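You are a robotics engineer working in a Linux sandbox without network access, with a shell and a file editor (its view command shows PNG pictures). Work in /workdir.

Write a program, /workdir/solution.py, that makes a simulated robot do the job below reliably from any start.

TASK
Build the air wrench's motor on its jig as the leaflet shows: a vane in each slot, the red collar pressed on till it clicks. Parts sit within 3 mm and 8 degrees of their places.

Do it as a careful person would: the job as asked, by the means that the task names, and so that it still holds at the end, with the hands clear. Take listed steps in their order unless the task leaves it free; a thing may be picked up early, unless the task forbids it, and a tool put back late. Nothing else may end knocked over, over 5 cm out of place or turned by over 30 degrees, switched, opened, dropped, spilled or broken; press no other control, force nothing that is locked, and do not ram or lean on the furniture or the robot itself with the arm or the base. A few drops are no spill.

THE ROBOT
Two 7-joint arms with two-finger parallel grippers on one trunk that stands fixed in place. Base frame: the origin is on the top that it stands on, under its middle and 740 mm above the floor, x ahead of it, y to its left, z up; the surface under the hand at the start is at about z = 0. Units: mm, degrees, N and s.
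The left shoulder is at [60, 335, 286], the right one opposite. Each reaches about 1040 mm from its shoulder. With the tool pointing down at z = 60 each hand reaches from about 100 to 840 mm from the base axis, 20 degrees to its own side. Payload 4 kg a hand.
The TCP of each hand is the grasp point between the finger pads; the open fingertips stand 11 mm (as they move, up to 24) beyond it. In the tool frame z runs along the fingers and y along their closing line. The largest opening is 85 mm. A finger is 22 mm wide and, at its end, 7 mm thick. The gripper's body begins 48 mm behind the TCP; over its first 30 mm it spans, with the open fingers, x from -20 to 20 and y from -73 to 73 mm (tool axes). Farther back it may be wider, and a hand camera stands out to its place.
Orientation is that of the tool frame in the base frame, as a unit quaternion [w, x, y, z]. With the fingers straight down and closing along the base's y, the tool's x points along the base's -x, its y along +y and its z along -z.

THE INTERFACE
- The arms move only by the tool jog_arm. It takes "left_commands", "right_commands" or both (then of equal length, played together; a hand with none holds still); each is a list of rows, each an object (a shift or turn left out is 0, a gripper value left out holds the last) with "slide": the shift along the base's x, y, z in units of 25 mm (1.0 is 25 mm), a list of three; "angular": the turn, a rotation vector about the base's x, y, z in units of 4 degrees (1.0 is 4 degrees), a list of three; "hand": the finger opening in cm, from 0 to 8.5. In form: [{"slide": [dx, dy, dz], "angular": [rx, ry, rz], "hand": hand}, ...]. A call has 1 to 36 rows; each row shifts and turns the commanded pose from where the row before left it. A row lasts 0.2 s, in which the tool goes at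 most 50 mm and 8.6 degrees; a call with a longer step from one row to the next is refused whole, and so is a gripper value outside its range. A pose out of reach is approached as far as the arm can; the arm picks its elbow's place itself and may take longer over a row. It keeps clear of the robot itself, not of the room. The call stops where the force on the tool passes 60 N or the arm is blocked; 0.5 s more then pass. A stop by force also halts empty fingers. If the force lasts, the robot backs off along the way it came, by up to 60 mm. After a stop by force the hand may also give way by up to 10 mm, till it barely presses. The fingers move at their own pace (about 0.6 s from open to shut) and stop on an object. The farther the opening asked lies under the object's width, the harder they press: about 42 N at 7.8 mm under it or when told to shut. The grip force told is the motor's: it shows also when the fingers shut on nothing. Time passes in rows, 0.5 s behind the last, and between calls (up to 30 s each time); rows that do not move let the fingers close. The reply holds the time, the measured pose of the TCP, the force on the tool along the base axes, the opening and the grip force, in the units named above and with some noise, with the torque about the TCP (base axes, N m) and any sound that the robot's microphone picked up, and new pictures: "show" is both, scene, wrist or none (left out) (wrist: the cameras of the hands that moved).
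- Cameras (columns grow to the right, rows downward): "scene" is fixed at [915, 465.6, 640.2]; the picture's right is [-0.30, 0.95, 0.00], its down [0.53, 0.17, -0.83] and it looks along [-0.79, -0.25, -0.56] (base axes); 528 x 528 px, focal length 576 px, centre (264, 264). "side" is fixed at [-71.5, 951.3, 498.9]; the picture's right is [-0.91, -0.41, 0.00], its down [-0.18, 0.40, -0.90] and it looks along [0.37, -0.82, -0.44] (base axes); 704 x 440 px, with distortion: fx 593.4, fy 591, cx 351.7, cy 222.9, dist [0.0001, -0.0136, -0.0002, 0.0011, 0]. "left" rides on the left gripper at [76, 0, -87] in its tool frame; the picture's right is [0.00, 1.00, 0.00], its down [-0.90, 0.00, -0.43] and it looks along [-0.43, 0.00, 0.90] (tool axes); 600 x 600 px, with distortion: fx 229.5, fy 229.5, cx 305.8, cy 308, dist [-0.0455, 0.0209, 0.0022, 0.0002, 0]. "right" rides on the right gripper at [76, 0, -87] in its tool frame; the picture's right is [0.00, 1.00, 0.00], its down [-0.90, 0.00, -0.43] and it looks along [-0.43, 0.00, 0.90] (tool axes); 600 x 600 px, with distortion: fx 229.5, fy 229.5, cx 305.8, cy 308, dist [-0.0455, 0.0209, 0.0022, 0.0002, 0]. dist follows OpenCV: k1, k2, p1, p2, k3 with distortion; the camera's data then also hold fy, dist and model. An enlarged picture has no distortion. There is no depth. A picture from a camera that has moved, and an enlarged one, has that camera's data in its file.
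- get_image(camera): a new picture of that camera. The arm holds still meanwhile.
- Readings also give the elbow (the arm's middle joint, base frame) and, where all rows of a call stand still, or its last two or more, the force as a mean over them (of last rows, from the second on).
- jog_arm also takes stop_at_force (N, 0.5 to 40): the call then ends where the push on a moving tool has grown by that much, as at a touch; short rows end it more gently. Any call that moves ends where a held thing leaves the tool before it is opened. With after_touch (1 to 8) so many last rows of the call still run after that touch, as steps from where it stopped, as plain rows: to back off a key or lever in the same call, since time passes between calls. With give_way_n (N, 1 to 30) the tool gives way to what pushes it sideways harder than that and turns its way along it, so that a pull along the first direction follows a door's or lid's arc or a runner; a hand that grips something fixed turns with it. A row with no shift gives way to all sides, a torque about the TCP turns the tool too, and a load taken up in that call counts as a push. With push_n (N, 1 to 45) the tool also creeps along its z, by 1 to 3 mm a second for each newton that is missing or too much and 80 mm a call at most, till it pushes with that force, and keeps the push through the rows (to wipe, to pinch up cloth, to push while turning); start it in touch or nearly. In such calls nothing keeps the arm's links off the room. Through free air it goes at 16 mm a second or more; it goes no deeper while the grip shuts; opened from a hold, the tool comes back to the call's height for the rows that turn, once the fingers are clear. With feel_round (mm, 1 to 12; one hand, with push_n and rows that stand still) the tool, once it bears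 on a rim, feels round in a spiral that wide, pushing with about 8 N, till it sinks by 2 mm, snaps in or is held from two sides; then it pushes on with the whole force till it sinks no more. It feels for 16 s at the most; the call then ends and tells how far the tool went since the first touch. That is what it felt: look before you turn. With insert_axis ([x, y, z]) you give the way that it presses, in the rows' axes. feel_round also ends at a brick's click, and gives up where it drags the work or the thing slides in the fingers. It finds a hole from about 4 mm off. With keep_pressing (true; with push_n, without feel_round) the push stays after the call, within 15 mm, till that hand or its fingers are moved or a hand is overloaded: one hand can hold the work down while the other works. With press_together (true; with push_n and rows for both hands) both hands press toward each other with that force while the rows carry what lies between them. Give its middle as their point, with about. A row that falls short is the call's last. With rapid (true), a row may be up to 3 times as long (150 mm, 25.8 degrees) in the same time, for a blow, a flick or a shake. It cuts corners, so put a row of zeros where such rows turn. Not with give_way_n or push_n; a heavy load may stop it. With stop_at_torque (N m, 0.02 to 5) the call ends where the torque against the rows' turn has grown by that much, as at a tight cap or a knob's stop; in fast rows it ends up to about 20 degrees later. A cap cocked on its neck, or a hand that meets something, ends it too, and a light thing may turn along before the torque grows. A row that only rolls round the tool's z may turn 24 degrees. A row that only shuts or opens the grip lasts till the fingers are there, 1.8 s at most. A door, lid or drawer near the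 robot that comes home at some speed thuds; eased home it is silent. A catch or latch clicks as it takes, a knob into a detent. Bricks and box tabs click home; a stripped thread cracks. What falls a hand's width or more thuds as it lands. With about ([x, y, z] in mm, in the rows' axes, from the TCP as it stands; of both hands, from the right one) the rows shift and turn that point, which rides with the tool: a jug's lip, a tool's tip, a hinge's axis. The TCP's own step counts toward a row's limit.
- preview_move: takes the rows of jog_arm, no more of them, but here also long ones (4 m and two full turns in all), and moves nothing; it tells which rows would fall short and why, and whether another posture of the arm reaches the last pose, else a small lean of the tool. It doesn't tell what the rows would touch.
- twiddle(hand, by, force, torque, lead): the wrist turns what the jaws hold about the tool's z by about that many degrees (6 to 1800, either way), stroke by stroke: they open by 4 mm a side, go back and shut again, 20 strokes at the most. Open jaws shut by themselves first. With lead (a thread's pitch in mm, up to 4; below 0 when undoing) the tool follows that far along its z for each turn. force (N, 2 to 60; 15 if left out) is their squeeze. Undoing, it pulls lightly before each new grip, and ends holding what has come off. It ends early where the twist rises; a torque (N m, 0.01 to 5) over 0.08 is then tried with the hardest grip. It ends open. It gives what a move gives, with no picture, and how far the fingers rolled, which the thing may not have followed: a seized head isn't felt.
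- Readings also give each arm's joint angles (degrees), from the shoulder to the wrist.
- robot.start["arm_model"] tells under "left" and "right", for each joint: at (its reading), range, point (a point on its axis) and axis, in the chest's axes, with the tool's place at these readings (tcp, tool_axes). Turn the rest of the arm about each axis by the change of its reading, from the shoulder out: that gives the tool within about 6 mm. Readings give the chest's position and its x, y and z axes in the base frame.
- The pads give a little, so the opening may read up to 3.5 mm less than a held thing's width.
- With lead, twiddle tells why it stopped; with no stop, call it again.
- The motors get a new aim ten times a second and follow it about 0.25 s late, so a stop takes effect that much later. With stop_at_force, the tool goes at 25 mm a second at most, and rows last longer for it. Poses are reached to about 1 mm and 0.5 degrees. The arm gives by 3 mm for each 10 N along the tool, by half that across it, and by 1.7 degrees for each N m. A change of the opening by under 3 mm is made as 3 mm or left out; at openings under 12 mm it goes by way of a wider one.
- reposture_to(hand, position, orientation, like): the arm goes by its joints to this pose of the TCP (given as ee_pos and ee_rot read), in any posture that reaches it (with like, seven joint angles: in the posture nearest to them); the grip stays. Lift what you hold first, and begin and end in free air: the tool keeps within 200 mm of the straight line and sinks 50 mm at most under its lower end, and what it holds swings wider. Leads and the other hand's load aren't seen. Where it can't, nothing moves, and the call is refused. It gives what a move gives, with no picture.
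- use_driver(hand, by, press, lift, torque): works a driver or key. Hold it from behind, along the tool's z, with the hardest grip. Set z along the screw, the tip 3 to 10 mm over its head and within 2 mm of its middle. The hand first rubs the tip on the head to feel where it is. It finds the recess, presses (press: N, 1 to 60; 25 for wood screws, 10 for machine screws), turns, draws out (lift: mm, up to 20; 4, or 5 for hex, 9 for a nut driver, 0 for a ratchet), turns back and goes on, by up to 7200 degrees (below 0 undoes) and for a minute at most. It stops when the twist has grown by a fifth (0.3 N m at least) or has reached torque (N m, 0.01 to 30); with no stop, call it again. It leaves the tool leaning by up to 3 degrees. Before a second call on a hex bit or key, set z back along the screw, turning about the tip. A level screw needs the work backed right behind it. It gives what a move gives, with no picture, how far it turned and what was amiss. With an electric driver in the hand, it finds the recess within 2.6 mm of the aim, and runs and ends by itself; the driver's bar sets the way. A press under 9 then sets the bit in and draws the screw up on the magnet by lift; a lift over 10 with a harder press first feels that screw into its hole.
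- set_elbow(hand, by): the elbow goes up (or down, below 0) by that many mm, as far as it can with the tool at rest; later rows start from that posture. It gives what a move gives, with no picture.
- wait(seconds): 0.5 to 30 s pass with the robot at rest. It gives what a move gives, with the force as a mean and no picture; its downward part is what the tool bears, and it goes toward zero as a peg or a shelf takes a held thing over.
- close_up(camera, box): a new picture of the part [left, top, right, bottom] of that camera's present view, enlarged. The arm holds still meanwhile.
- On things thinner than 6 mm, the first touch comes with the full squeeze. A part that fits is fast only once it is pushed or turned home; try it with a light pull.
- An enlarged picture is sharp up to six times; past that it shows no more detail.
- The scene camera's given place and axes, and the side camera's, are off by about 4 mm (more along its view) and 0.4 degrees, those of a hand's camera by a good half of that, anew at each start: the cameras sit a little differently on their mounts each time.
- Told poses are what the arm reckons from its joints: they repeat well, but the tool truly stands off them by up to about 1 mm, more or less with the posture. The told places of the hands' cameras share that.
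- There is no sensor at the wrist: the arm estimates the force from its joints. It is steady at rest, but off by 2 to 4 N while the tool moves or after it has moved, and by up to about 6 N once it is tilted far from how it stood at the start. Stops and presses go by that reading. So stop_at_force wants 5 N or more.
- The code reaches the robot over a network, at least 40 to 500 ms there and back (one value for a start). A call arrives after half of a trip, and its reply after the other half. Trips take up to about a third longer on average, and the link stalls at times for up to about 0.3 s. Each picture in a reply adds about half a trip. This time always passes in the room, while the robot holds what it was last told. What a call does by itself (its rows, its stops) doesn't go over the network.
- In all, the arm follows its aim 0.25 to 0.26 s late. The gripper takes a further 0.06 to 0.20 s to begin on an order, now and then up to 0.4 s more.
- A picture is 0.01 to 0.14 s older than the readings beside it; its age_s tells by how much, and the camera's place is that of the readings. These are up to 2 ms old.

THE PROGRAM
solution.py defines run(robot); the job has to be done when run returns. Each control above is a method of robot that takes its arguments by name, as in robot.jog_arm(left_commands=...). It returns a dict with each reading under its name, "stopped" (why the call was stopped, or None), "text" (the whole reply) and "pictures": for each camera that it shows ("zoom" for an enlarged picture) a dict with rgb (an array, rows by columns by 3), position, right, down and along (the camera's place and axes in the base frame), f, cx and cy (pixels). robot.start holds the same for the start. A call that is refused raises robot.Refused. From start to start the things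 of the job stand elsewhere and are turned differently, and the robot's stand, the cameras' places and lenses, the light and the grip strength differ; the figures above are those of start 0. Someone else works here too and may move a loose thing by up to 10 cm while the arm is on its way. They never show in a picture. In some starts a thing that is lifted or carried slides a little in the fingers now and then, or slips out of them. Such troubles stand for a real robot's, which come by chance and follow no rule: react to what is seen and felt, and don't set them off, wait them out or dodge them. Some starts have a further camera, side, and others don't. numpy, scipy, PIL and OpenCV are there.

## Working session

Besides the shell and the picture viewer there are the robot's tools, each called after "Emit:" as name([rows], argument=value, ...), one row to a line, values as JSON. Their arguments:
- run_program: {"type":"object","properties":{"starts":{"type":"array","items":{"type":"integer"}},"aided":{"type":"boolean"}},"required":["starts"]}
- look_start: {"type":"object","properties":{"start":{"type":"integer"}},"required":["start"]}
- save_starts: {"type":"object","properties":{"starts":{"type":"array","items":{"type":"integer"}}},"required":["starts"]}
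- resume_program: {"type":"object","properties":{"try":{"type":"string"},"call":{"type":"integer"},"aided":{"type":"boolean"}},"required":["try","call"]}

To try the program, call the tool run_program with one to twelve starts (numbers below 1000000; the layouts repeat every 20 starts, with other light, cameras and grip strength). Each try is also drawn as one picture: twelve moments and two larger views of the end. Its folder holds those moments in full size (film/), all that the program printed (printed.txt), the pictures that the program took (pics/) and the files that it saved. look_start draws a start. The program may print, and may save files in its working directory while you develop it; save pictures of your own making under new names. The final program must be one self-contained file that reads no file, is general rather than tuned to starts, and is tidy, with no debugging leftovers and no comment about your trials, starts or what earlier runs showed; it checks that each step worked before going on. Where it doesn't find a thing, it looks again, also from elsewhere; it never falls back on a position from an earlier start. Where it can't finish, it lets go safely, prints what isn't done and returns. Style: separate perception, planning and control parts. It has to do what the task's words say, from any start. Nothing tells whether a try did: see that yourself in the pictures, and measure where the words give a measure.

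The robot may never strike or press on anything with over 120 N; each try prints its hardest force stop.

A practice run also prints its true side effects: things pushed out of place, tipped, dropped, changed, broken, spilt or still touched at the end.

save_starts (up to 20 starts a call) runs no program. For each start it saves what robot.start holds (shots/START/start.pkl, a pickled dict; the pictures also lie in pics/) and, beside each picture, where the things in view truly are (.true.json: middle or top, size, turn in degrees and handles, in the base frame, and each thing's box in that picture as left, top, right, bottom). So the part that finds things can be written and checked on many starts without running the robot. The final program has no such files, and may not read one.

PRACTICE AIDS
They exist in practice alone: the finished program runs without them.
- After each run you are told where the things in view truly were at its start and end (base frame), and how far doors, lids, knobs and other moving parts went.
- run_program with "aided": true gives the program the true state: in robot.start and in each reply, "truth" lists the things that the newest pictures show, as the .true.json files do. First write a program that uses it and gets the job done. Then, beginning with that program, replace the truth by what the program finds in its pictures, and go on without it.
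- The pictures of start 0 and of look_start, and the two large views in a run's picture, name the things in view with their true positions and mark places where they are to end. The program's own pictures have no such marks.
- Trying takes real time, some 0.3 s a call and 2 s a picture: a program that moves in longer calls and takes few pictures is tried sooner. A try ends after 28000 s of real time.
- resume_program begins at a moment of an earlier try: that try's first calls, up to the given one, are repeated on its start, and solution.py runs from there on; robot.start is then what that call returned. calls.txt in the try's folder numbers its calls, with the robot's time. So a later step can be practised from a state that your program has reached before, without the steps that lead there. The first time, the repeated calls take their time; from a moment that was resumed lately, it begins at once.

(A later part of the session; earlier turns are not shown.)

```bash
cd /workdir && wc -l src/*.py && cat src/10_head.py src/11_shapes.py
```

```text
  144 src/10_head.py
   84 src/11_shapes.py
   95 src/20_view.py
  133 src/21_patterns.py
  298 src/22_edges.py
   66 src/23_finding.py
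   78 src/30_room.py
  328 src/31_plans.py
  250 src/40_arm.py
  179 src/41_scout.py
  209 src/42_job.py
 1864 total
"""Builds the air wrench's motor on its jig, in the order of the leaflet.

The file has four parts: geometry (what the things are like), perception (where they
are), planning (how to take and carry them) and control (the moves and the job itself).
Units are mm, degrees and N. A pose is a 4 x 4 matrix.
"""
from dataclasses import dataclass, field
from functools import cached_property, lru_cache

import cv2
import numpy as np
from scipy.optimize import least_squares
from scipy.spatial.transform import Rotation


# ======================================================================================
# Geometry
# ======================================================================================

def shift(x=0.0, y=0.0, z=0.0):
    pose = np.eye(4)
    pose[:3, 3] = x, y, z
    return pose


def screw(motion):
    """The pose for a shift and a rotation vector, six numbers in all."""
    pose = shift(*motion[:3])
    pose[:3, :3] = cv2.Rodrigues(np.radians(np.asarray(motion[3:], float)))[0]
    return pose


def turn(x=0.0, y=0.0, z=0.0):
    return screw([0, 0, 0, x, y, z])


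def upright(position, yaw=0.0):
    return shift(*position) @ turn(z=yaw)


def inverse(pose):
    result = np.eye(4)
    result[:3, :3] = pose[:3, :3].T
    result[:3, 3] = -pose[:3, :3].T @ pose[:3, 3]
    return result


def moved(pose, points):
    return np.asarray(points, float) @ pose[:3, :3].T + pose[:3, 3]


def origin(pose):
    return pose[:3, 3].copy()


def rotation_vector(pose):
    return Rotation.from_matrix(pose[:3, :3]).as_rotvec(degrees=True)


def bearing_of(vector):
    return np.degrees(np.arctan2(vector[1], vector[0]))


def heading(pose):
    """The turn about the vertical, told by the pose's y axis."""
    return bearing_of(pose[:3, 1]) - 90.0


def tilt_of(pose):
    return np.degrees(np.arccos(np.clip(pose[2, 2], -1, 1)))


def direction(angle):
    return np.array([np.cos(np.radians(angle)), np.sin(np.radians(angle)), 0.0])


def wrapped(angle, period=360.0):
    return (angle + period / 2) % period - period / 2


def length(vector):
    return float(np.linalg.norm(vector))


def apart(first, second):
    """The distance between two poses' origins."""
    return length(first[:3, 3] - second[:3, 3])


def angle_between(first, second):
    return length(rotation_vector(first @ inverse(second)))


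# A part's origin is the middle of its underside, z is its axis and x points to its dowel
# hole, along a slot (rotor) or along its width (vane). The jig's origin is on the bench.
JIG_FLOOR = 30.0
JIG_RIM = 33.6
PIN_OFFSET = 23.0       # from the motor's axis to the dowel
BORE_OFFSET = -3.5      # from the motor's axis to that of the cylinder's bore
ROTOR_SHOULDER = 55.7   # the top of the slotted body, above the rotor's lower end
ROTOR_STUB = 12.0
VANE_RADIUS = 11.6      # from the motor's axis to a vane's middle
SLOT_ANGLES = (30, -30, 90, -90, 150, -150)
POCKET_FLOOR = 8.0      # where the vanes stand in their rack and the dowel in its stand
RACK_TOP = 20.0
RACK_POCKETS = (-75, -45, -15, 15, 45, 75)
STAND_TOP = 22.0
STAND_POCKET = -35.0


@dataclass(frozen=True)
class Kind:
    name: str
    height: float
    width: float     # between the fingers
    tips: float      # height of the fingertips on the part when it is held
    seat: float      # height of its underside in the built motor
    period: float    # the turn about its axis after which it looks the same; 0 if round
    bulk: tuple      # cylinders that contain it: radius, bottom, top
    colour: str
    chamfer: float = 0.5

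    @property
    def top(self):
        """The height of its top in the built motor."""
        return self.seat + self.height

    @property
    def lying(self):
        """Its pose when it lies on its side with its top toward x and its thickest length at the origin."""
        radius, bottom, top = max(self.bulk)
        if self is VANE:
            return shift(z=self.width / 2) @ turn(y=90) @ turn(z=90) @ shift(z=-self.height / 2)
        return shift(z=radius) @ turn(y=90) @ shift(z=-(bottom + top) / 2)


DOWEL = Kind("dowel", 92, 5, 72, 14.0, 0, ((2.5, 0, 92),), "grey", 1.0)
BRONZE = Kind("bronze end plate", 15, 58, 5.2, 30.0, 360, ((29, 0, 12), (16, 12, 15)), "orange")
ROTOR = Kind("rotor", 80, 12, 61, 33.0, 60, ((6, 0, 80), (16.5, ROTOR_STUB, ROTOR_SHOULDER)), "grey", 1.0)
CYLINDER = Kind("cylinder", 47, 58, 25, 42.0, 360, ((29, 0, 47),), "dark")
VANE = Kind("vane", 43, 3, 34, 45.0, 180, ((5, 0, 43),), "orange")
ALLOY = Kind("alloy end plate", 12, 58, 2.8, 89.0, 360, ((29, 0, 12),), "bright")
BEARING = Kind("bearing", 8, 28, 2.8, 93.0, 0, ((14, 0, 8),), "blue")
COLLAR = Kind("collar", 9, 22, 2.8, 101.0, 0, ((11, 0, 9),), "red")


class Shape:
    """Boxes and cylinders, with points on their edges, for telling how near two things come."""

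    def __init__(self, frames, halves, rounds, outlines):
        self.frames, self.halves, self.rounds, self.outlines = frames, halves, rounds, outlines
        self.points = np.vstack(outlines)

    def __add__(self, other):
        return Shape(np.vstack([self.frames, other.frames]), np.vstack([self.halves, other.halves]),
                     np.hstack([self.rounds, other.rounds]), self.outlines + other.outlines)

    def at(self, pose):
        return Shape(pose @ self.frames, self.halves, self.rounds, [moved(pose, each) for each in self.outlines])

    def distances(self, points):
        """From each point to the shape; below 0 inside it."""
        local = abs((points[None] - self.frames[:, None, :3, 3]) @ self.frames[:, :3, :3])
        local[self.rounds, :, :2] = np.linalg.norm(local[self.rounds, :, :2], axis=-1, keepdims=True) * [1, 0]
        excess = local - self.halves[:, None]
        return (np.linalg.norm(np.maximum(excess, 0), axis=-1) + np.minimum(excess.max(axis=-1), 0)).min(axis=0)

    @cached_property
    def ball(self):
        middle = self.points.mean(axis=0)
        return middle, np.linalg.norm(self.points - middle, axis=1).max()

    def gaps(self, things, far=20.0):
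        """The distance to each of the things, told exactly up to far."""
        gaps = self.distances(np.array([thing.ball[0] for thing in things])) - [thing.ball[1] for thing in things]
        for k in np.flatnonzero(gaps < far):
            gaps[k] = min(self.distances(things[k].points).min(), things[k].distances(self.points).min())
        return np.minimum(gaps, far)


def box(x, y, z):
    """A box, given by its extent along each axis."""
    spans = np.sort(np.array([x, y, z], float), axis=1)
    edges = []
    for axis in range(3):
        ticks = list(spans)
        ticks[axis] = np.linspace(*spans[axis], int(np.clip(np.ptp(spans[axis]) / 15, 2, 12)))
        edges.append(np.stack(np.meshgrid(*ticks), axis=-1).reshape(-1, 3))
    return Shape(shift(*spans.mean(axis=1))[None], np.ptp(spans, axis=1)[None] / 2, np.array([False]),
                 [np.unique(np.vstack(edges), axis=0)])


def post(radius, bottom, top):
    rims = [radius * direction(angle) + [0, 0, z] for angle in range(0, 360, 15 if radius > 8 else 45)
            for z in (bottom, (bottom + top) / 2, top)]
    return Shape(shift(z=(bottom + top) / 2)[None], np.array([[radius, radius, (top - bottom) / 2]]),
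                 np.array([True]), [np.array(rims)])


def joined(shapes):
    return sum(shapes[1:], shapes[0])


FINGER_HALF_WIDTH = 11.0
WRIST_BEHIND = 309.5


def tip_reach(opening):
    """How far the fingertips stand beyond the TCP: they swing on links of fixed length."""
    return np.sqrt(57.15 ** 2 - (opening / 2 - 4.9) ** 2) - 32.5


@lru_cache(maxsize=None)
def hand_shape(opening):
    """The gripper with its camera and the wrist, in the tool frame."""
    inner, tip, pad = opening / 2, tip_reach(opening), (-FINGER_HALF_WIDTH, FINGER_HALF_WIDTH)
    finger = (box(pad, (inner, inner + 7), (tip - 5, tip)) + box(pad, (inner, inner + 13), (tip - 35, tip - 5))
              + box((-16, 16), (inner, inner + 31), (-48, tip - 35)))
    return (finger + finger.at(turn(z=180)) + box((-20, 20), (-73, 73), (-78, -48))
            + box((54, 98), (-23, 23), (-112, -65)) + box((-61, 60), (-25, 25), (-122, -84))
            + post(46, -WRIST_BEHIND - 45, -78))


@lru_cache(maxsize=None)
def part_shape(kind, padding=0.0):
    if kind is VANE:
        return box((-5 - padding, 5 + padding), (-1.5 - padding, 1.5 + padding), (0, kind.height + padding))
    return joined([post(radius + padding, bottom, top + padding) for radius, bottom, top in kind.bulk])
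```

```bash
cd /workdir && cat src/30_room.py src/31_plans.py
```

```text
# ======================================================================================
# Planning: the room that things take
# ======================================================================================

POLE_SHAPE = post(52, 0, 70) + box((-114, 74), (-32, 32), (0, 110)) + post(34, 0, 900)
ARM_BASE_SHAPE = post(58, 0, 360)
WALL_SHAPE = box((0, 100), (-900, 900), (0, 415))
FIXTURE_SHAPES = {
    "jig": box((-41, 41), (-51, 51), (0, 14)) + post(36, 0, JIG_RIM),
    "rack": box((-23, 23), (-101, 101), (0, 10)) + box((-13, 13), (-91, 91), (0, RACK_TOP)),
    "stand": box((-29, 29), (-63, 63), (0, 10)) + box((-19, 19), (-51, 51), (0, STAND_TOP)),
    "leaflet": box((-12, 60), (-LEAFLET_WIDTH / 2 - 12, LEAFLET_WIDTH / 2 + 12), (0, 340)).at(
        turn(y=np.degrees(np.arctan2(LEAFLET_DEPTH, LEAFLET_HEIGHT)))),
}


@dataclass(eq=False)
class Part:
    kind: Kind
    angle: float = 0.0          # its turn in the built motor
    pose: np.ndarray = None     # None while it isn't known where it is
    pocket: np.ndarray = None   # where it stands in its rack or stand, if it has one
    built: bool = False

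    @property
    def lying(self):
        return 45 < tilt_of(self.pose) < 135


class Bench:
    """What is known about the things on the bench."""

    def __init__(self, shoulders):
        self.fixtures = {}
        self.parts = ([Part(kind) for kind in (DOWEL, BRONZE)] + [Part(ROTOR, SLOT_ANGLES[0]), Part(CYLINDER)]
                      + [Part(VANE, angle) for angle in SLOT_ANGLES] + [Part(kind) for kind in (ALLOY, BEARING, COLLAR)])
        self.robot = [POLE_SHAPE] + [ARM_BASE_SHAPE.at(shift(x, y)) for x, y, _ in shoulders]

    @property
    def jig(self):
        return self.fixtures["jig"]

    def part(self, kind):
        return next(part for part in self.parts if part.kind is kind)

    def seat(self, part):
        """The part's pose in the built motor."""
        out = {DOWEL: PIN_OFFSET, VANE: VANE_RADIUS}.get(part.kind, 0.0)
        return self.jig @ turn(z=part.angle) @ shift(x=out, z=part.kind.seat)

    def enter(self, thing, pose):
        """Notes where a thing has been found."""
        if thing not in FIXTURE_SHAPES:
            next(part for part in self.parts if part.kind is thing and part.pose is None).pose = pose
            return
        self.fixtures[thing] = pose
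        kind, pockets = {"rack": (VANE, RACK_POCKETS), "stand": (DOWEL, (STAND_POCKET,))}.get(thing, (None, ()))
        for part, y in zip([part for part in self.parts if part.kind is kind], pockets):
            part.pose = part.pocket = pose @ shift(y=y, z=POCKET_FLOOR) @ turn(z=90)

    def motor(self, without=None):
        """The shapes of the parts that are built in and stick out."""
        return [part_shape(part.kind).at(self.seat(part)) for part in self.parts
                if part.built and part is not without and part.kind is not VANE]

    def furniture(self):
        shapes = self.robot + [FIXTURE_SHAPES[name].at(pose) for name, pose in self.fixtures.items()]
        if "leaflet" in self.fixtures:
            behind = origin(self.fixtures["leaflet"] @ shift(x=LEAFLET_DEPTH))
            shapes.append(WALL_SHAPE.at(upright(behind, heading(self.jig))))
        return shapes

    def things(self, without=None):
        """The shapes of all that stands on the bench; those of loose parts with some room to spare."""
        return self.furniture() + [part_shape(part.kind, 0.0 if part.built else 2.5).at(part.pose)
                                   for part in self.parts if part is not without and part.pose is not None]


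# ======================================================================================
# Planning: reach, grasps and routes
# ======================================================================================

TRAVEL_HEIGHT = 128.0    # all that stands on the bench is lower, but for the leaflet
HOVER = 14.0             # from a part's top to the fingertips, for the last look at it
APPROACH_GAP = 14.0      # how much wider than a part the fingers come down around it
RELEASE_GAP = 9.0


def pointing_down(position, yaw, lean=0.0):
    """A tool pose; the camera is on the side opposite to yaw, and leaning lowers it."""
    return upright(position, yaw) @ turn(y=180 - lean)


def raised(pose, by):
    return shift(z=by) @ pose


def wrist_of(tool):
    return tool[:3, 3] - WRIST_BEHIND * tool[:3, 2]


class Reach:
    """What one arm can reach with its elbow up."""
    UPPER_ARM, FOREARM = 420.8, 314.4
    NEAREST, FARTHEST = 254.0, 722.0    # from the shoulder to the wrist

    def __init__(self, shoulder):
        self.shoulder = np.asarray(shoulder, float)
        # The arm keeps this far from the trunk's pole and from the other arm's base.
        self.columns = ((np.zeros(2), 105.0), (self.shoulder[:2] * [1, -1], 140.0))

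    def azimuth(self, tool):
        return bearing_of(wrist_of(tool) - self.shoulder)

    def roll(self, tool):
        """The tool's turn against the arm; the last joint can't take it through 0."""
        return (heading(tool) - self.azimuth(tool)) % 360

    def _slopes(self, tool):
        """How steeply the upper arm and the forearm rise, in radians."""
        to_wrist = wrist_of(tool) - self.shoulder
        span, upper, fore = length(to_wrist), self.UPPER_ARM, self.FOREARM
        cosines = np.array([upper ** 2 + span ** 2 - fore ** 2, fore ** 2 + span ** 2 - upper ** 2]) / [upper, fore]
        return np.arcsin(to_wrist[2] / span) + np.arccos(np.clip(cosines / (2 * span), -1, 1)) * [1, -1]

    def elbow_height(self, tool):
        return self.shoulder[2] + self.UPPER_ARM * np.sin(self._slopes(tool)[0])

    def joints(self, tool):
        """About the joint angles of the plain posture for this pose."""
        upper, fore = np.degrees(self._slopes(tool))
        sense = -np.sign(self.shoulder[1])
        return [sense * self.azimuth(tool), 90 - upper, 0, upper - fore, 0, 90 + fore, sense * (self.roll(tool) - 180)]

    def strain(self, tool):
        """How awkward the pose is: 0 at ease, infinite out of reach."""
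        to_wrist = wrist_of(tool) - self.shoulder
        span, roll, azimuth = length(to_wrist), abs(self.roll(tool) - 180), bearing_of(to_wrist)
        if not self.NEAREST < span < self.FARTHEST or roll > 158 or abs(azimuth) > 140 or length(to_wrist[:2]) < 150:
            return np.inf
        for column, room in self.columns:
            offset = column - self.shoulder[:2]
            share = np.clip(offset @ to_wrist[:2] / (to_wrist[:2] @ to_wrist[:2]), 0, 1)
            if length(offset - share * to_wrist[:2]) < room:
                return np.inf
        slope = self._slopes(tool)[1]
        forearm = np.cos(slope) * direction(azimuth) + [0, 0, np.sin(slope)]
        flex = np.degrees(np.arccos(np.clip(forearm @ tool[:3, 2], -1, 1)))
        if flex > 110:
            return np.inf
        excess = [(340 - span) / 55, (span - 620) / 70, (roll - 105) / 35, (abs(azimuth) - 85) / 35, (flex - 95) / 12]
        return float(np.sum(np.maximum(excess, 0) ** 2))


def grasps(part):
    """Poses of the tool in the part's frame, with how little they are liked."""
    kind = part.kind
    if part.lying:
        yield from lying_grasps(kind)
        return
    for spin in range(0, 360, 180 if kind is VANE else 15):
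        for lean in (0, 10, -10, 20, -20, 30, -30):
            # A leaning hand takes a flat part with the low corners of its fingers.
            corner = -6.0 * np.sign(lean) if kind.height < 20 else 0.0
            for offset in {VANE: (7.0, -7.0), BRONZE: (corner,) if lean else (4.0, -4.0)}.get(kind, (corner,)):
                height = kind.tips + FINGER_HALF_WIDTH * abs(np.sin(np.radians(lean)))
                tips = turn(z=spin) @ pointing_down([offset, 0, height], 0, lean)
                yield tips @ shift(z=-tip_reach(kind.width)), 4 * (lean != 0) + abs(lean) / 5 + (lean / 15) ** 2


def lying_grasps(kind):
    """The hand leans toward the part's top, so that it can stand it up by leaning as far the other way."""
    for lean in (45, 35, 55):
        sin, cos = np.sin(np.radians(lean)), np.cos(np.radians(lean))
        depth = min(12.0, (kind.lying[2, 3] - 1.5 - FINGER_HALF_WIDTH * sin) / cos)
        tool = pointing_down([0, 0, kind.lying[2, 3]], 0, -lean)
        yield inverse(kind.lying) @ tool @ shift(z=depth - tip_reach(grip_width(kind, True))), abs(lean - 45) / 5


def grip_width(kind, lying):
    return 2 * max(kind.bulk)[0] if lying else kind.width


def hover_over(part, tool):
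    """The tool pose straight above the grasp from which the part is last looked at."""
    top = part_shape(part.kind).at(part.pose).points[:, 2].max()
    lowest = hand_shape(grip_width(part.kind, part.lying) + APPROACH_GAP).at(tool).points[:, 2].min()
    return raised(tool, top + HOVER - lowest)


def crowding(tool, openings, things):
    """How tight it is for the hand: 0 in the open, infinite where it would touch."""
    hands = [hand_shape(opening).at(tool) for opening in openings]
    if min(hand.points[:, 2].min() for hand in hands) < 0.5:
        return np.inf
    gaps = np.min([hand.gaps(things) for hand in hands], axis=0)
    return np.inf if gaps.min() < 0.8 else float(np.sum(4 * np.exp(-gaps[gaps < 20] / 4)))


def effort(reach, tool):
    """The strain of the pose and of the way up from it."""
    return max(reach.strain(tool), reach.strain(raised(tool, 70)))


@dataclass
class Transfer:
    """One way to take a part and bring it to a goal."""
    cost: float
    side: str
    grasp: np.ndarray    # the tool's pose in the part's frame
    goal: np.ndarray     # the part's pose where it is let go


def seat_goals(bench, part):
    """The poses in which a part may be let go into the motor, with how little they are liked."""
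    kind = part.kind
    # The fingers can't follow a vane into its slot or the bearing into its recess; beside the
    # dowel they have to stay higher still. These parts slide down the rest of the way.
    lifts = {VANE: (11.5, 14.5, 18, 29.5, 33), BEARING: (6.4, 8, 10)}.get(kind, (0.0, 2.5))
    return [(raised(bench.seat(part) @ turn(z=spin), lift), lift - lifts[0] if kind is VANE else 5 * (lift - lifts[0]))
            for spin in np.arange(0, 360, kind.period or 15) for lift in lifts]


def resting_goals(bench, part, reaches):
    """Poses in which a part may be put down to be taken anew, turned about as it will be built in."""
    if part.pocket is not None:
        return [(part.pocket @ turn(z=spin), 0.0) for spin in np.arange(0, 360, part.kind.period or 30)]
    things, spots = bench.things(without=part), []
    for x in range(-160, 161, 40):
        for y in range(-280, 281, 40):
            spot = bench.jig @ shift(x, y)
            room = post(35, 0, 60).at(spot).gaps(things, far=60).min()
            ease = min(reach.strain(pointing_down([*origin(spot)[:2], 40], reach.azimuth(spot) + 180)) for reach in reaches.values())
            if room > 20 and ease < 1:
                spots.append(((60 - room) / 8 + np.hypot(x, y) / 200 + 3 * ease, spot))
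    goals = []
    for dislike, spot in sorted(spots, key=lambda each: each[0]):
        if len(goals) < 72 and all(apart(spot, goal) > 70 for goal, _ in goals):
            goals += [(spot @ turn(z=spin), dislike + (abs(spin) / 15 if part.kind.period == 360 else 0.0))
                      for spin in range(-180, 180, 30)]
    return goals


def transfers(bench, part, goals, reaches, busy_side=None, held=None):
    """The ways to bring the part to one of the goals in one go, best first.

    For a part that is in the fingers already, held is its pose in the tool frame and the opening.
    """
    things, found, known = bench.things(without=part), [], {}
    width = round(held[1]) if held else grip_width(part.kind, part.lying)

    def placing(tool):
        key = (np.round(tool, 1) + 0.0).tobytes()
        if key not in known:
            efforts = {side: effort(reach, tool) for side, reach in reaches.items()}
            tight = crowding(tool, (width, width + RELEASE_GAP), things) if min(efforts.values()) < np.inf else 0
            known[key] = {side: each + tight for side, each in efforts.items()}
        return known[key]

    for grasp, dislike in [(inverse(held[0]), 0.0)] if held else grasps(part):
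        pick = part.pose @ grasp
        efforts = {side: 0.0 if held else effort(reach, pick) for side, reach in reaches.items()}
        if min(efforts.values()) == np.inf:
            continue
        dislike += 0.0 if held else crowding(pick, (width, width + APPROACH_GAP), things)
        for goal, goal_dislike in goals if dislike < np.inf else ():
            place = goal @ grasp
            # A slot is best seen from outside.
            behind = part.kind is VANE and place[:2, 0] @ (origin(goal) - origin(bench.jig))[:2] < 0
            for side, reach in reaches.items():
                cost = (dislike + goal_dislike + efforts[side] + placing(place)[side] + 3 * behind
                        + abs(reach.roll(place) - reach.roll(pick)) / (60 if held else 200) + 2.0 * (side != busy_side))
                if cost < np.inf:
                    found.append(Transfer(cost, side, grasp, goal))
    return sorted(found, key=lambda transfer: transfer.cost)


def lookout(bench, arm_reach, kind, goal, held):
    """The tool pose from which the camera sees, past the part in the fingers, what it has to meet."""
    built = max([JIG_RIM] + [part.kind.top for part in bench.parts if part.built])
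    tool = raised(goal, built + 9 - goal[2, 3]) @ inverse(held)
    away = -direction(bearing_of(tool[:3, 0]))
    for back in np.array([1.0, 0.6, 0.3]) * (62 if kind.width > 40 else 40):
        if arm_reach.strain(shift(*(back * away)) @ tool) < arm_reach.strain(tool) + 3:
            return shift(*(back * away)) @ tool
    return tool


# What each kind of part has to meet on its way in.
MARKS = {DOWEL: ("jig",), BRONZE: ("jig", DOWEL), ROTOR: (BRONZE,), CYLINDER: (BRONZE, ROTOR, DOWEL), VANE: (ROTOR,),
         ALLOY: ("shaft", DOWEL), BEARING: ("shaft", ALLOY), COLLAR: ("shaft",)}


def gates(bench, part, goal, marks):
    """The narrow places on the way in, each as the pose in which the part's underside passes it.

    marks holds the poses of what the part has to meet, as they were just measured.
    """
    def at(pose, z, yaw=heading(goal)):
        return upright([*origin(pose)[:2], z], yaw)

    def over_dowel(yaw):
        return at(marks[DOWEL], DOWEL.top, yaw) @ shift(x=-PIN_OFFSET)

    kind = part.kind
    shoulder = ROTOR.seat + ROTOR_SHOULDER
    if kind is DOWEL:
        return [at(marks["jig"] @ shift(x=PIN_OFFSET), JIG_FLOOR)]
    if kind is BRONZE:
        return [over_dowel(heading(marks["jig"])), at(marks["jig"], JIG_RIM, heading(marks["jig"]))]
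    if kind is ROTOR:
        return [at(marks[BRONZE], BRONZE.top)]
    if kind is CYLINDER:
        # The bore is off centre: on the dowel's side it only just clears the rotor.
        yaw = heading(marks[BRONZE])
        return [over_dowel(yaw), at(marks[ROTOR], shoulder, yaw) @ shift(x=0.7), at(marks[BRONZE], BRONZE.top, yaw)]
    if kind is VANE:
        wanted = heading(bench.jig) + part.angle
        slot = wrapped(heading(marks[ROTOR]) - wanted, ROTOR.period)
        room = 0.3 if abs(part.angle) < 60 else 1.0
        # Once it is in, the vane takes the rotor round to where the leaflet has it.
        return [at(at(marks[ROTOR], 0, wanted + off) @ shift(x=VANE_RADIUS + room), z, heading(goal) + off)
                for off, z in ((slot, shoulder), (0.0, shoulder - 14))]
    if kind is ALLOY:
        yaw = bearing_of(origin(marks[DOWEL]) - origin(marks["shaft"]))
        between = blend(at(marks["shaft"], DOWEL.top, yaw), over_dowel(yaw), 0.5)
        return [at(blend(at(marks["shaft"], 0, yaw), between, 0.5), ROTOR.top, yaw), between]
    if kind is BEARING:
        return [at(marks["shaft"], ROTOR.top), at(blend(marks["shaft"], marks[ALLOY], 0.7), ALLOY.top)]
    return [at(marks["shaft"], ROTOR.top)]


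def pressing_pose(bench, kind, top, opening, reach, present):
    """The tool pose whose fingertips rest on this point of a part in the motor, turned little from the present one."""
    def cost(tool):
        dowel = part_shape(DOWEL).at(bench.seat(bench.part(DOWEL)))
        tight = 0.0 if kind is DOWEL else crowding(tool, (opening,), [dowel])
        return effort(reach, tool) + tight + abs(reach.roll(tool) - reach.roll(present)) / 100

    return min((pointing_down(top + [0, 0, tip_reach(opening)], heading(present) + spin) for spin in range(0, 360, 15)), key=cost)


def viewpoints(target, height, reaches, things, yaws=range(0, 360, 30)):
    """Tool poses at this height whose camera looks steeply down at the target, as (cost, side, pose), best first."""
    found = []
    for yaw in yaws:
        for ahead in (30, 30 + 0.3 * height, 30 - 0.3 * height):
            tool = pointing_down([*target[:2], height], yaw) @ shift(x=-ahead)
            if hand_shape(85).at(tool).gaps(things).min() > 12:
                found += [(reach.strain(tool) + abs(ahead - 30) / 40 + abs(reach.roll(tool) - 180) / 500, side, tool)
                          for side, reach in reaches.items()]
    return sorted((each for each in found if each[0] < np.inf), key=lambda each: each[0])


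def blend(start, goal, share, sweep=0.0):
    """The pose a share of the way to the goal; sweep is the turn about the vertical on that way."""
    rest = rotation_vector(turn(z=-sweep) @ goal @ inverse(start))
    pose = turn(z=share * sweep) @ turn(*(share * rest)) @ start
    pose[:3, 3] = origin(start) + share * (origin(goal) - origin(start))
    return pose


def straight(start, goal, step, sweep=0.0):
    """Poses on the straight way to the goal, at most step apart."""
    count = int(np.ceil(max(apart(start, goal) / step, max(abs(sweep), angle_between(start, goal)) / 8.0, 1) - 1e-6))
    return [blend(start, goal, (k + 1) / count, sweep) for k in range(count)]


def route(reach, start, roll, goal, body, things, step=35.0):
    """A free way for the tool as two lists of poses: up and across, then down. None if there is none.

    roll is the tool's present turn against the arm, and body the shape of the hand with its load.
    """
    def level(tool, height):
        return raised(tool, max(0.0, height - body.at(tool).points[:, 2].min()))

    def across(first, second, bow):
        """The wrist swings round the shoulder, the more so the greater the bow."""
        swing = reach.azimuth(second) - reach.azimuth(first)
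        radii = [length((wrist_of(tool) - reach.shoulder)[:2]) for tool in (first, second)]
        count = int(max(apart(first, second), np.radians(abs(swing)) * max(radii)) / step) + 1
        sweep = swing + reach.roll(second) - roll
        count = max(count, len(straight(first, second, step, sweep)))
        poses = []
        for share in np.arange(1, count + 1) / count:
            tool = blend(first, second, share, sweep)
            to_wrist = wrist_of(tool) - reach.shoulder
            bowed = (1 - bow) * length(to_wrist[:2]) + bow * np.interp(share, (0, 1), radii)
            needed = np.sqrt(max((reach.NEAREST + 8) ** 2 - to_wrist[2] ** 2, 150.0 ** 2))
            out = max(bowed, min(needed, *radii)) * direction(reach.azimuth(first) + share * swing)
            poses.append(shift(*(out - to_wrist)[:2]) @ tool)
        return poses

    def gap(tool):
        return body.at(tool).gaps(things).min()

    for height in TRAVEL_HEIGHT + np.array([0, 60, 130, 310]):
        up, over = level(start, height), level(goal, height)
        for bow in (1.0, 0.5, 0.0, -0.7):
            poses = across(up, over, bow)
            if min(map(gap, poses)) >= max(0.0, min(12.0, gap(up) - 0.5, gap(over) - 0.5)):
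                rise = straight(start, up, step) + [up] if apart(start, up) > 1 else []
                return rise + poses, straight(over, goal, step) if apart(over, goal) > 1 else []
    return None
```

```bash
cd /workdir && cat src/40_arm.py
```

```text
# ======================================================================================
# Control: one arm and its camera
# ======================================================================================

class Setback(Exception):
    """A step went wrong in a way that another try may mend."""


class Arm:
    MOST_ROWS = 36
    TOUCH = 7.0    # the growth in force that counts as a touch
    AXIAL_GIVE, SIDE_GIVE, OUTWARD_GIVE = 0.3, 0.15, 0.1    # mm for each N

    def __init__(self, robot, side):
        self.robot, self.side = robot, side
        start = robot.start
        second_joint = np.array(start["arm_model"][side]["point"][1])
        self.reach = Reach(start["chest position"] + second_joint @ np.array(start["chest axes"]))
        self._read(start)
        self.aim, self._readings = self.pose, 1    # the commanded pose, from which rows count
        self.load, self.held = None, None          # the part in the fingers, and its pose in the tool frame
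        self.load_width = 0.0
        self.parked = self.clicked = False
        self.camera = Camera(self)

    def _read(self, reply):
        w, x, y, z = reply[f"{self.side}_ee_rot"]
        self.pose = shift(*reply[f"{self.side}_ee_pos"])
        self.pose[:3, :3] = Rotation.from_quat([x, y, z, w]).as_matrix()
        self.opening = float(reply[f"{self.side}_gripper_width"])
        self.force = np.array(reply[f"{self.side}_wrist_force"], float)
        self.joints, self.elbow = reply[f"{self.side}_joint angles"], reply[f"{self.side}_elbow"]

    @property
    def roll(self):
        """The tool's turn against the arm, on the side of 0 on which the last joint stands."""
        by_joint = 180 + self.joints[6] * (1 if self.side == "right" else -1)
        return by_joint + wrapped(self.reach.roll(self.pose) - by_joint)

    def shape(self):
        """The hand with its load, in the tool frame."""
        hand = hand_shape(float(np.clip(round(self.opening), 0, 85)))
        return hand if self.load is None else hand + part_shape(self.load.kind).at(self.held)

    def _rows(self, poses):
        return [{"slide": ((origin(pose) - origin(before)) / 25).tolist(),
                 "angular": (rotation_vector(pose @ inverse(before)) / 4).tolist()}
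                for before, pose in zip([self.aim] + poses, poses)]

    def can_follow(self, poses):
        every = -(-len(poses) // (self.MOST_ROWS - 1))
        rows = self._rows(poses[::-every][::-1])
        return "fall short" not in self.robot.preview_move(**{f"{self.side}_commands": rows})["text"]

    def jog(self, poses, opening=None, **options):
        """Takes the tool through the poses, a row for each, till it is stopped. Gives the last reply."""
        poses = [row for before, pose in zip([self.aim] + poses, poses) for row in straight(before, pose, 45)]
        for first in range(0, len(poses), self.MOST_ROWS):
            chunk = poses[first:first + self.MOST_ROWS]
            rows = self._rows(chunk)
            if opening is not None:
                rows[0]["hand"] = min(opening, 85.0) / 10
            reply = self.robot.jog_arm(**{f"{self.side}_commands": rows}, **options)
            self._read(reply)
            self.clicked |= "click" in reply["text"]
            if reply["stopped"]:
                self.aim, self._readings = self.pose, 1
                break
            self.aim = chunk[-1]
        return reply

    def is_at(self, pose):
        return apart(self.pose, pose) < 2.5 and angle_between(self.pose, pose) < 2.0

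    def follow(self, poses, opening=None):
        """Takes the tool through poses in free air."""
        goal = poses[-1]
        stopped = self.jog(poses, opening)["stopped"]
        if not self.is_at(goal):
            self.aim, self._readings = self.pose, 1
            if not stopped and apart(self.pose, goal) < 25:
                stopped = self.jog(straight(self.aim, goal, 4))["stopped"]
        if stopped or not self.is_at(goal):
            self.aim = self.pose
            raise Setback(f"the {self.side} arm didn't get through: {stopped or 'out of reach'}")
        # The commanded pose isn't told; each reading scatters about it.
        self._readings = min(self._readings + 1, 6)
        self.aim = blend(self.aim, self.pose, 1 / self._readings)

    def glide(self, goal, step=12.0):
        """A straight move through free air that ends slowly, for the arm is exact only when slow."""
        near = blend(goal, self.aim, min(1.0, 3.0 / max(apart(goal, self.aim), 1e-6)))
        self.follow(straight(self.aim, near, step) + straight(near, goal, 1.0))

    def feel_along(self, poses, force=TOUCH):
        """A slow move that ends at a touch. Tells whether it got to the end untouched."""
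        return not self.jog(poses, stop_at_force=force)["stopped"] and self.is_at(poses[-1])

    def rise(self, height):
        """Goes straight up, slowly at first, till the hand and its load are above this height."""
        by = height - self.shape().at(self.aim).points[:, 2].min()
        if by > 0:
            first = raised(self.aim, min(by, 12))
            self.follow(straight(self.aim, first, 4) + (straight(first, raised(self.aim, by), 12) if by > 12 else []))

    def raise_elbow(self):
        """The elbow sinks to one side as the tool turns; this brings it back up."""
        lack = self.reach.elbow_height(self.pose) - self.elbow[2]
        if lack > 20:
            self._read(self.robot.set_elbow(hand=self.side, by=float(lack - 4)))

    def unwind(self):
        """Goes back to the plain posture; the tool strays meanwhile and needs room."""
        x, y, z, w = Rotation.from_matrix(self.aim[:3, :3]).as_quat().tolist()
        try:
            self._read(self.robot.reposture_to(hand=self.side, position=origin(self.aim).tolist(), orientation=[w, x, y, z],
                                               like=[float(angle) for angle in self.reach.joints(self.aim)]))
        except self.robot.Refused:
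            return
        self.aim, self._readings = self.pose, 1

    def grip(self, opening):
        self.jog([self.aim], opening)

    def grips(self):
        """Whether the fingers are still as far apart as their load is wide."""
        self.jog([self.aim] * 3)
        return abs(self.opening - self.load_width + 1) < 2.5

    def press(self, force, lowest):
        """From a touch, pushes straight down with up to this force, till a click or till the TCP is at lowest.

        Under load the arm gives upward and outward from its shoulder; the aim makes up for both.
        """
        start, rest, outward = origin(self.pose), self.force, direction(self.reach.azimuth(self.pose))
        for _ in range(16):
            load = self.force - rest
            if self.clicked or load[2] > force - 2 or self.pose[2, 3] < lowest:
                break
            more = min(force - load[2], 8.0)
            stray = (origin(self.pose) - start - self.SIDE_GIVE * load) * [1, 1, 0]
            step = -more * (self.OUTWARD_GIVE * outward + [0, 0, self.AXIAL_GIVE]) - 0.5 * stray
            if self.jog(straight(self.aim, shift(*step) @ self.aim, 1.2))["stopped"]:
                break
        reached = self.pose[2, 3]
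        self.jog(straight(self.aim, upright(start + [0, 0, 1]) @ shift(*-origin(self.aim)) @ self.aim, 2.5))
        return reached


class Camera:
    """The camera on an arm's hand."""
    SHARPEST = 6.0    # the greatest enlargement that shows more

    def __init__(self, arm):
        self.arm, self.correction = arm, np.eye(4)
        self.latest = self._wide(arm.robot.start)
        self.mount = inverse(arm.pose) @ self.latest.told

    def _wide(self, reply):
        view = View(reply["pictures"][self.arm.side], self.correction)
        view.hide(self.arm.shape().at(self.arm.pose).outlines[:7])
        return view

    def wide(self):
        self.latest = self._wide(self.arm.robot.get_image(camera=self.arm.side))
        return self.latest

    def close(self, point, size):
        """An enlarged picture that shows about size mm around the point."""
        pose, lens = self.arm.pose @ self.mount @ self.correction, self.latest
        side = min(lens.rgb.shape[:2])
        depth = max((point - origin(pose)) @ pose[:3, 2], 20.0)
        span = int(np.clip(size * lens.focal[0] / depth, side / self.SHARPEST, side))
        left, top = np.clip(lens.project(point, pose) - span / 2, 0, side - span).astype(int).tolist()
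        reply = self.arm.robot.close_up(camera=self.arm.side, box=[left, top, left + span, top + span])
        return View(reply["pictures"]["zoom"], self.correction, lens.mat)


class Crew:
    """The two arms at the bench: one works while the other is parked."""

    def __init__(self, robot):
        self.arms = {side: Arm(robot, side) for side in ("left", "right")}
        self.reaches = {side: arm.reach for side, arm in self.arms.items()}
        self.bench = Bench([reach.shoulder for reach in self.reaches.values()])
        self.busy = None

    def holder(self):
        return next((arm for arm in self.arms.values() if arm.load is not None), None)

    def obstacles(self, arm):
        others = [other.shape().at(other.pose) for other in self.arms.values() if other is not arm]
        return self.bench.things(without=arm.load) + others

    def _route(self, arm, goal):
        return route(arm.reach, arm.aim, arm.roll, goal, arm.shape(), self.obstacles(arm))

    def travel(self, arm, goal, opening=None):
        """Takes the tool to the goal, above all that stands on the bench."""
        way = self._route(arm, goal)
        if way is not None and (abs(arm.joints[2]) > 75 or not arm.can_follow(way[0] + way[1])):
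            self._unwind(arm)
            way = self._route(arm, goal)
            way = way if way is not None and arm.can_follow(way[0] + way[1]) else None
        if way is None:
            raise Setback(f"the {arm.side} arm has no way there")
        arm.follow(way[0], opening)
        arm.raise_elbow()
        if way[1]:
            arm.follow(way[1])

    def _unwind(self, arm):
        """Sorts the arm's joints out, high up and where its upper arm stands nearly upright."""
        azimuth = arm.reach.azimuth(arm.aim)
        for swing in (0, 25, -25, 50, -50):
            spot = arm.reach.shoulder + 340 * direction(azimuth + swing)
            tool = pointing_down([*spot[:2], 290], azimuth + swing + np.clip(arm.roll, 45, 315))
            if arm.shape().at(tool).gaps(self.obstacles(arm), far=60).min() < 60:
                continue
            way = self._route(arm, tool)
            if way is not None and arm.can_follow(way[0] + way[1]):
                arm.follow(way[0] + way[1])
                arm.raise_elbow()
                arm.unwind()
                return

    def park(self, arm):
        """Swings the arm out to its own side, as far as there is room."""
        for azimuth in np.array([75, 50, 25, 0, -25]) * np.sign(arm.reach.shoulder[1]):
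            for out, height in ((360, 220), (290, 200), (230, 200)):
                spot = arm.reach.shoulder + out * direction(azimuth)
                tool = pointing_down([*spot[:2], height], azimuth + np.clip(arm.roll, 100, 260))
                if arm.shape().at(tool).gaps(self.obstacles(arm)).min() < 20:
                    continue
                way = self._route(arm, tool)
                if way is not None and max(pose[2, 3] for pose in way[0]) < 400:
                    self.travel(arm, tool)
                    arm.parked = True
                    return
        raise Setback(f"there is no room to park the {arm.side} arm")

    def use(self, side):
        """The arm of this side, with the other one out of its way."""
        for other in self.arms.values():
            if other.side != side and not other.parked:
                self.park(other)
        self.busy, self.arms[side].parked = side, False
        return self.arms[side]
```

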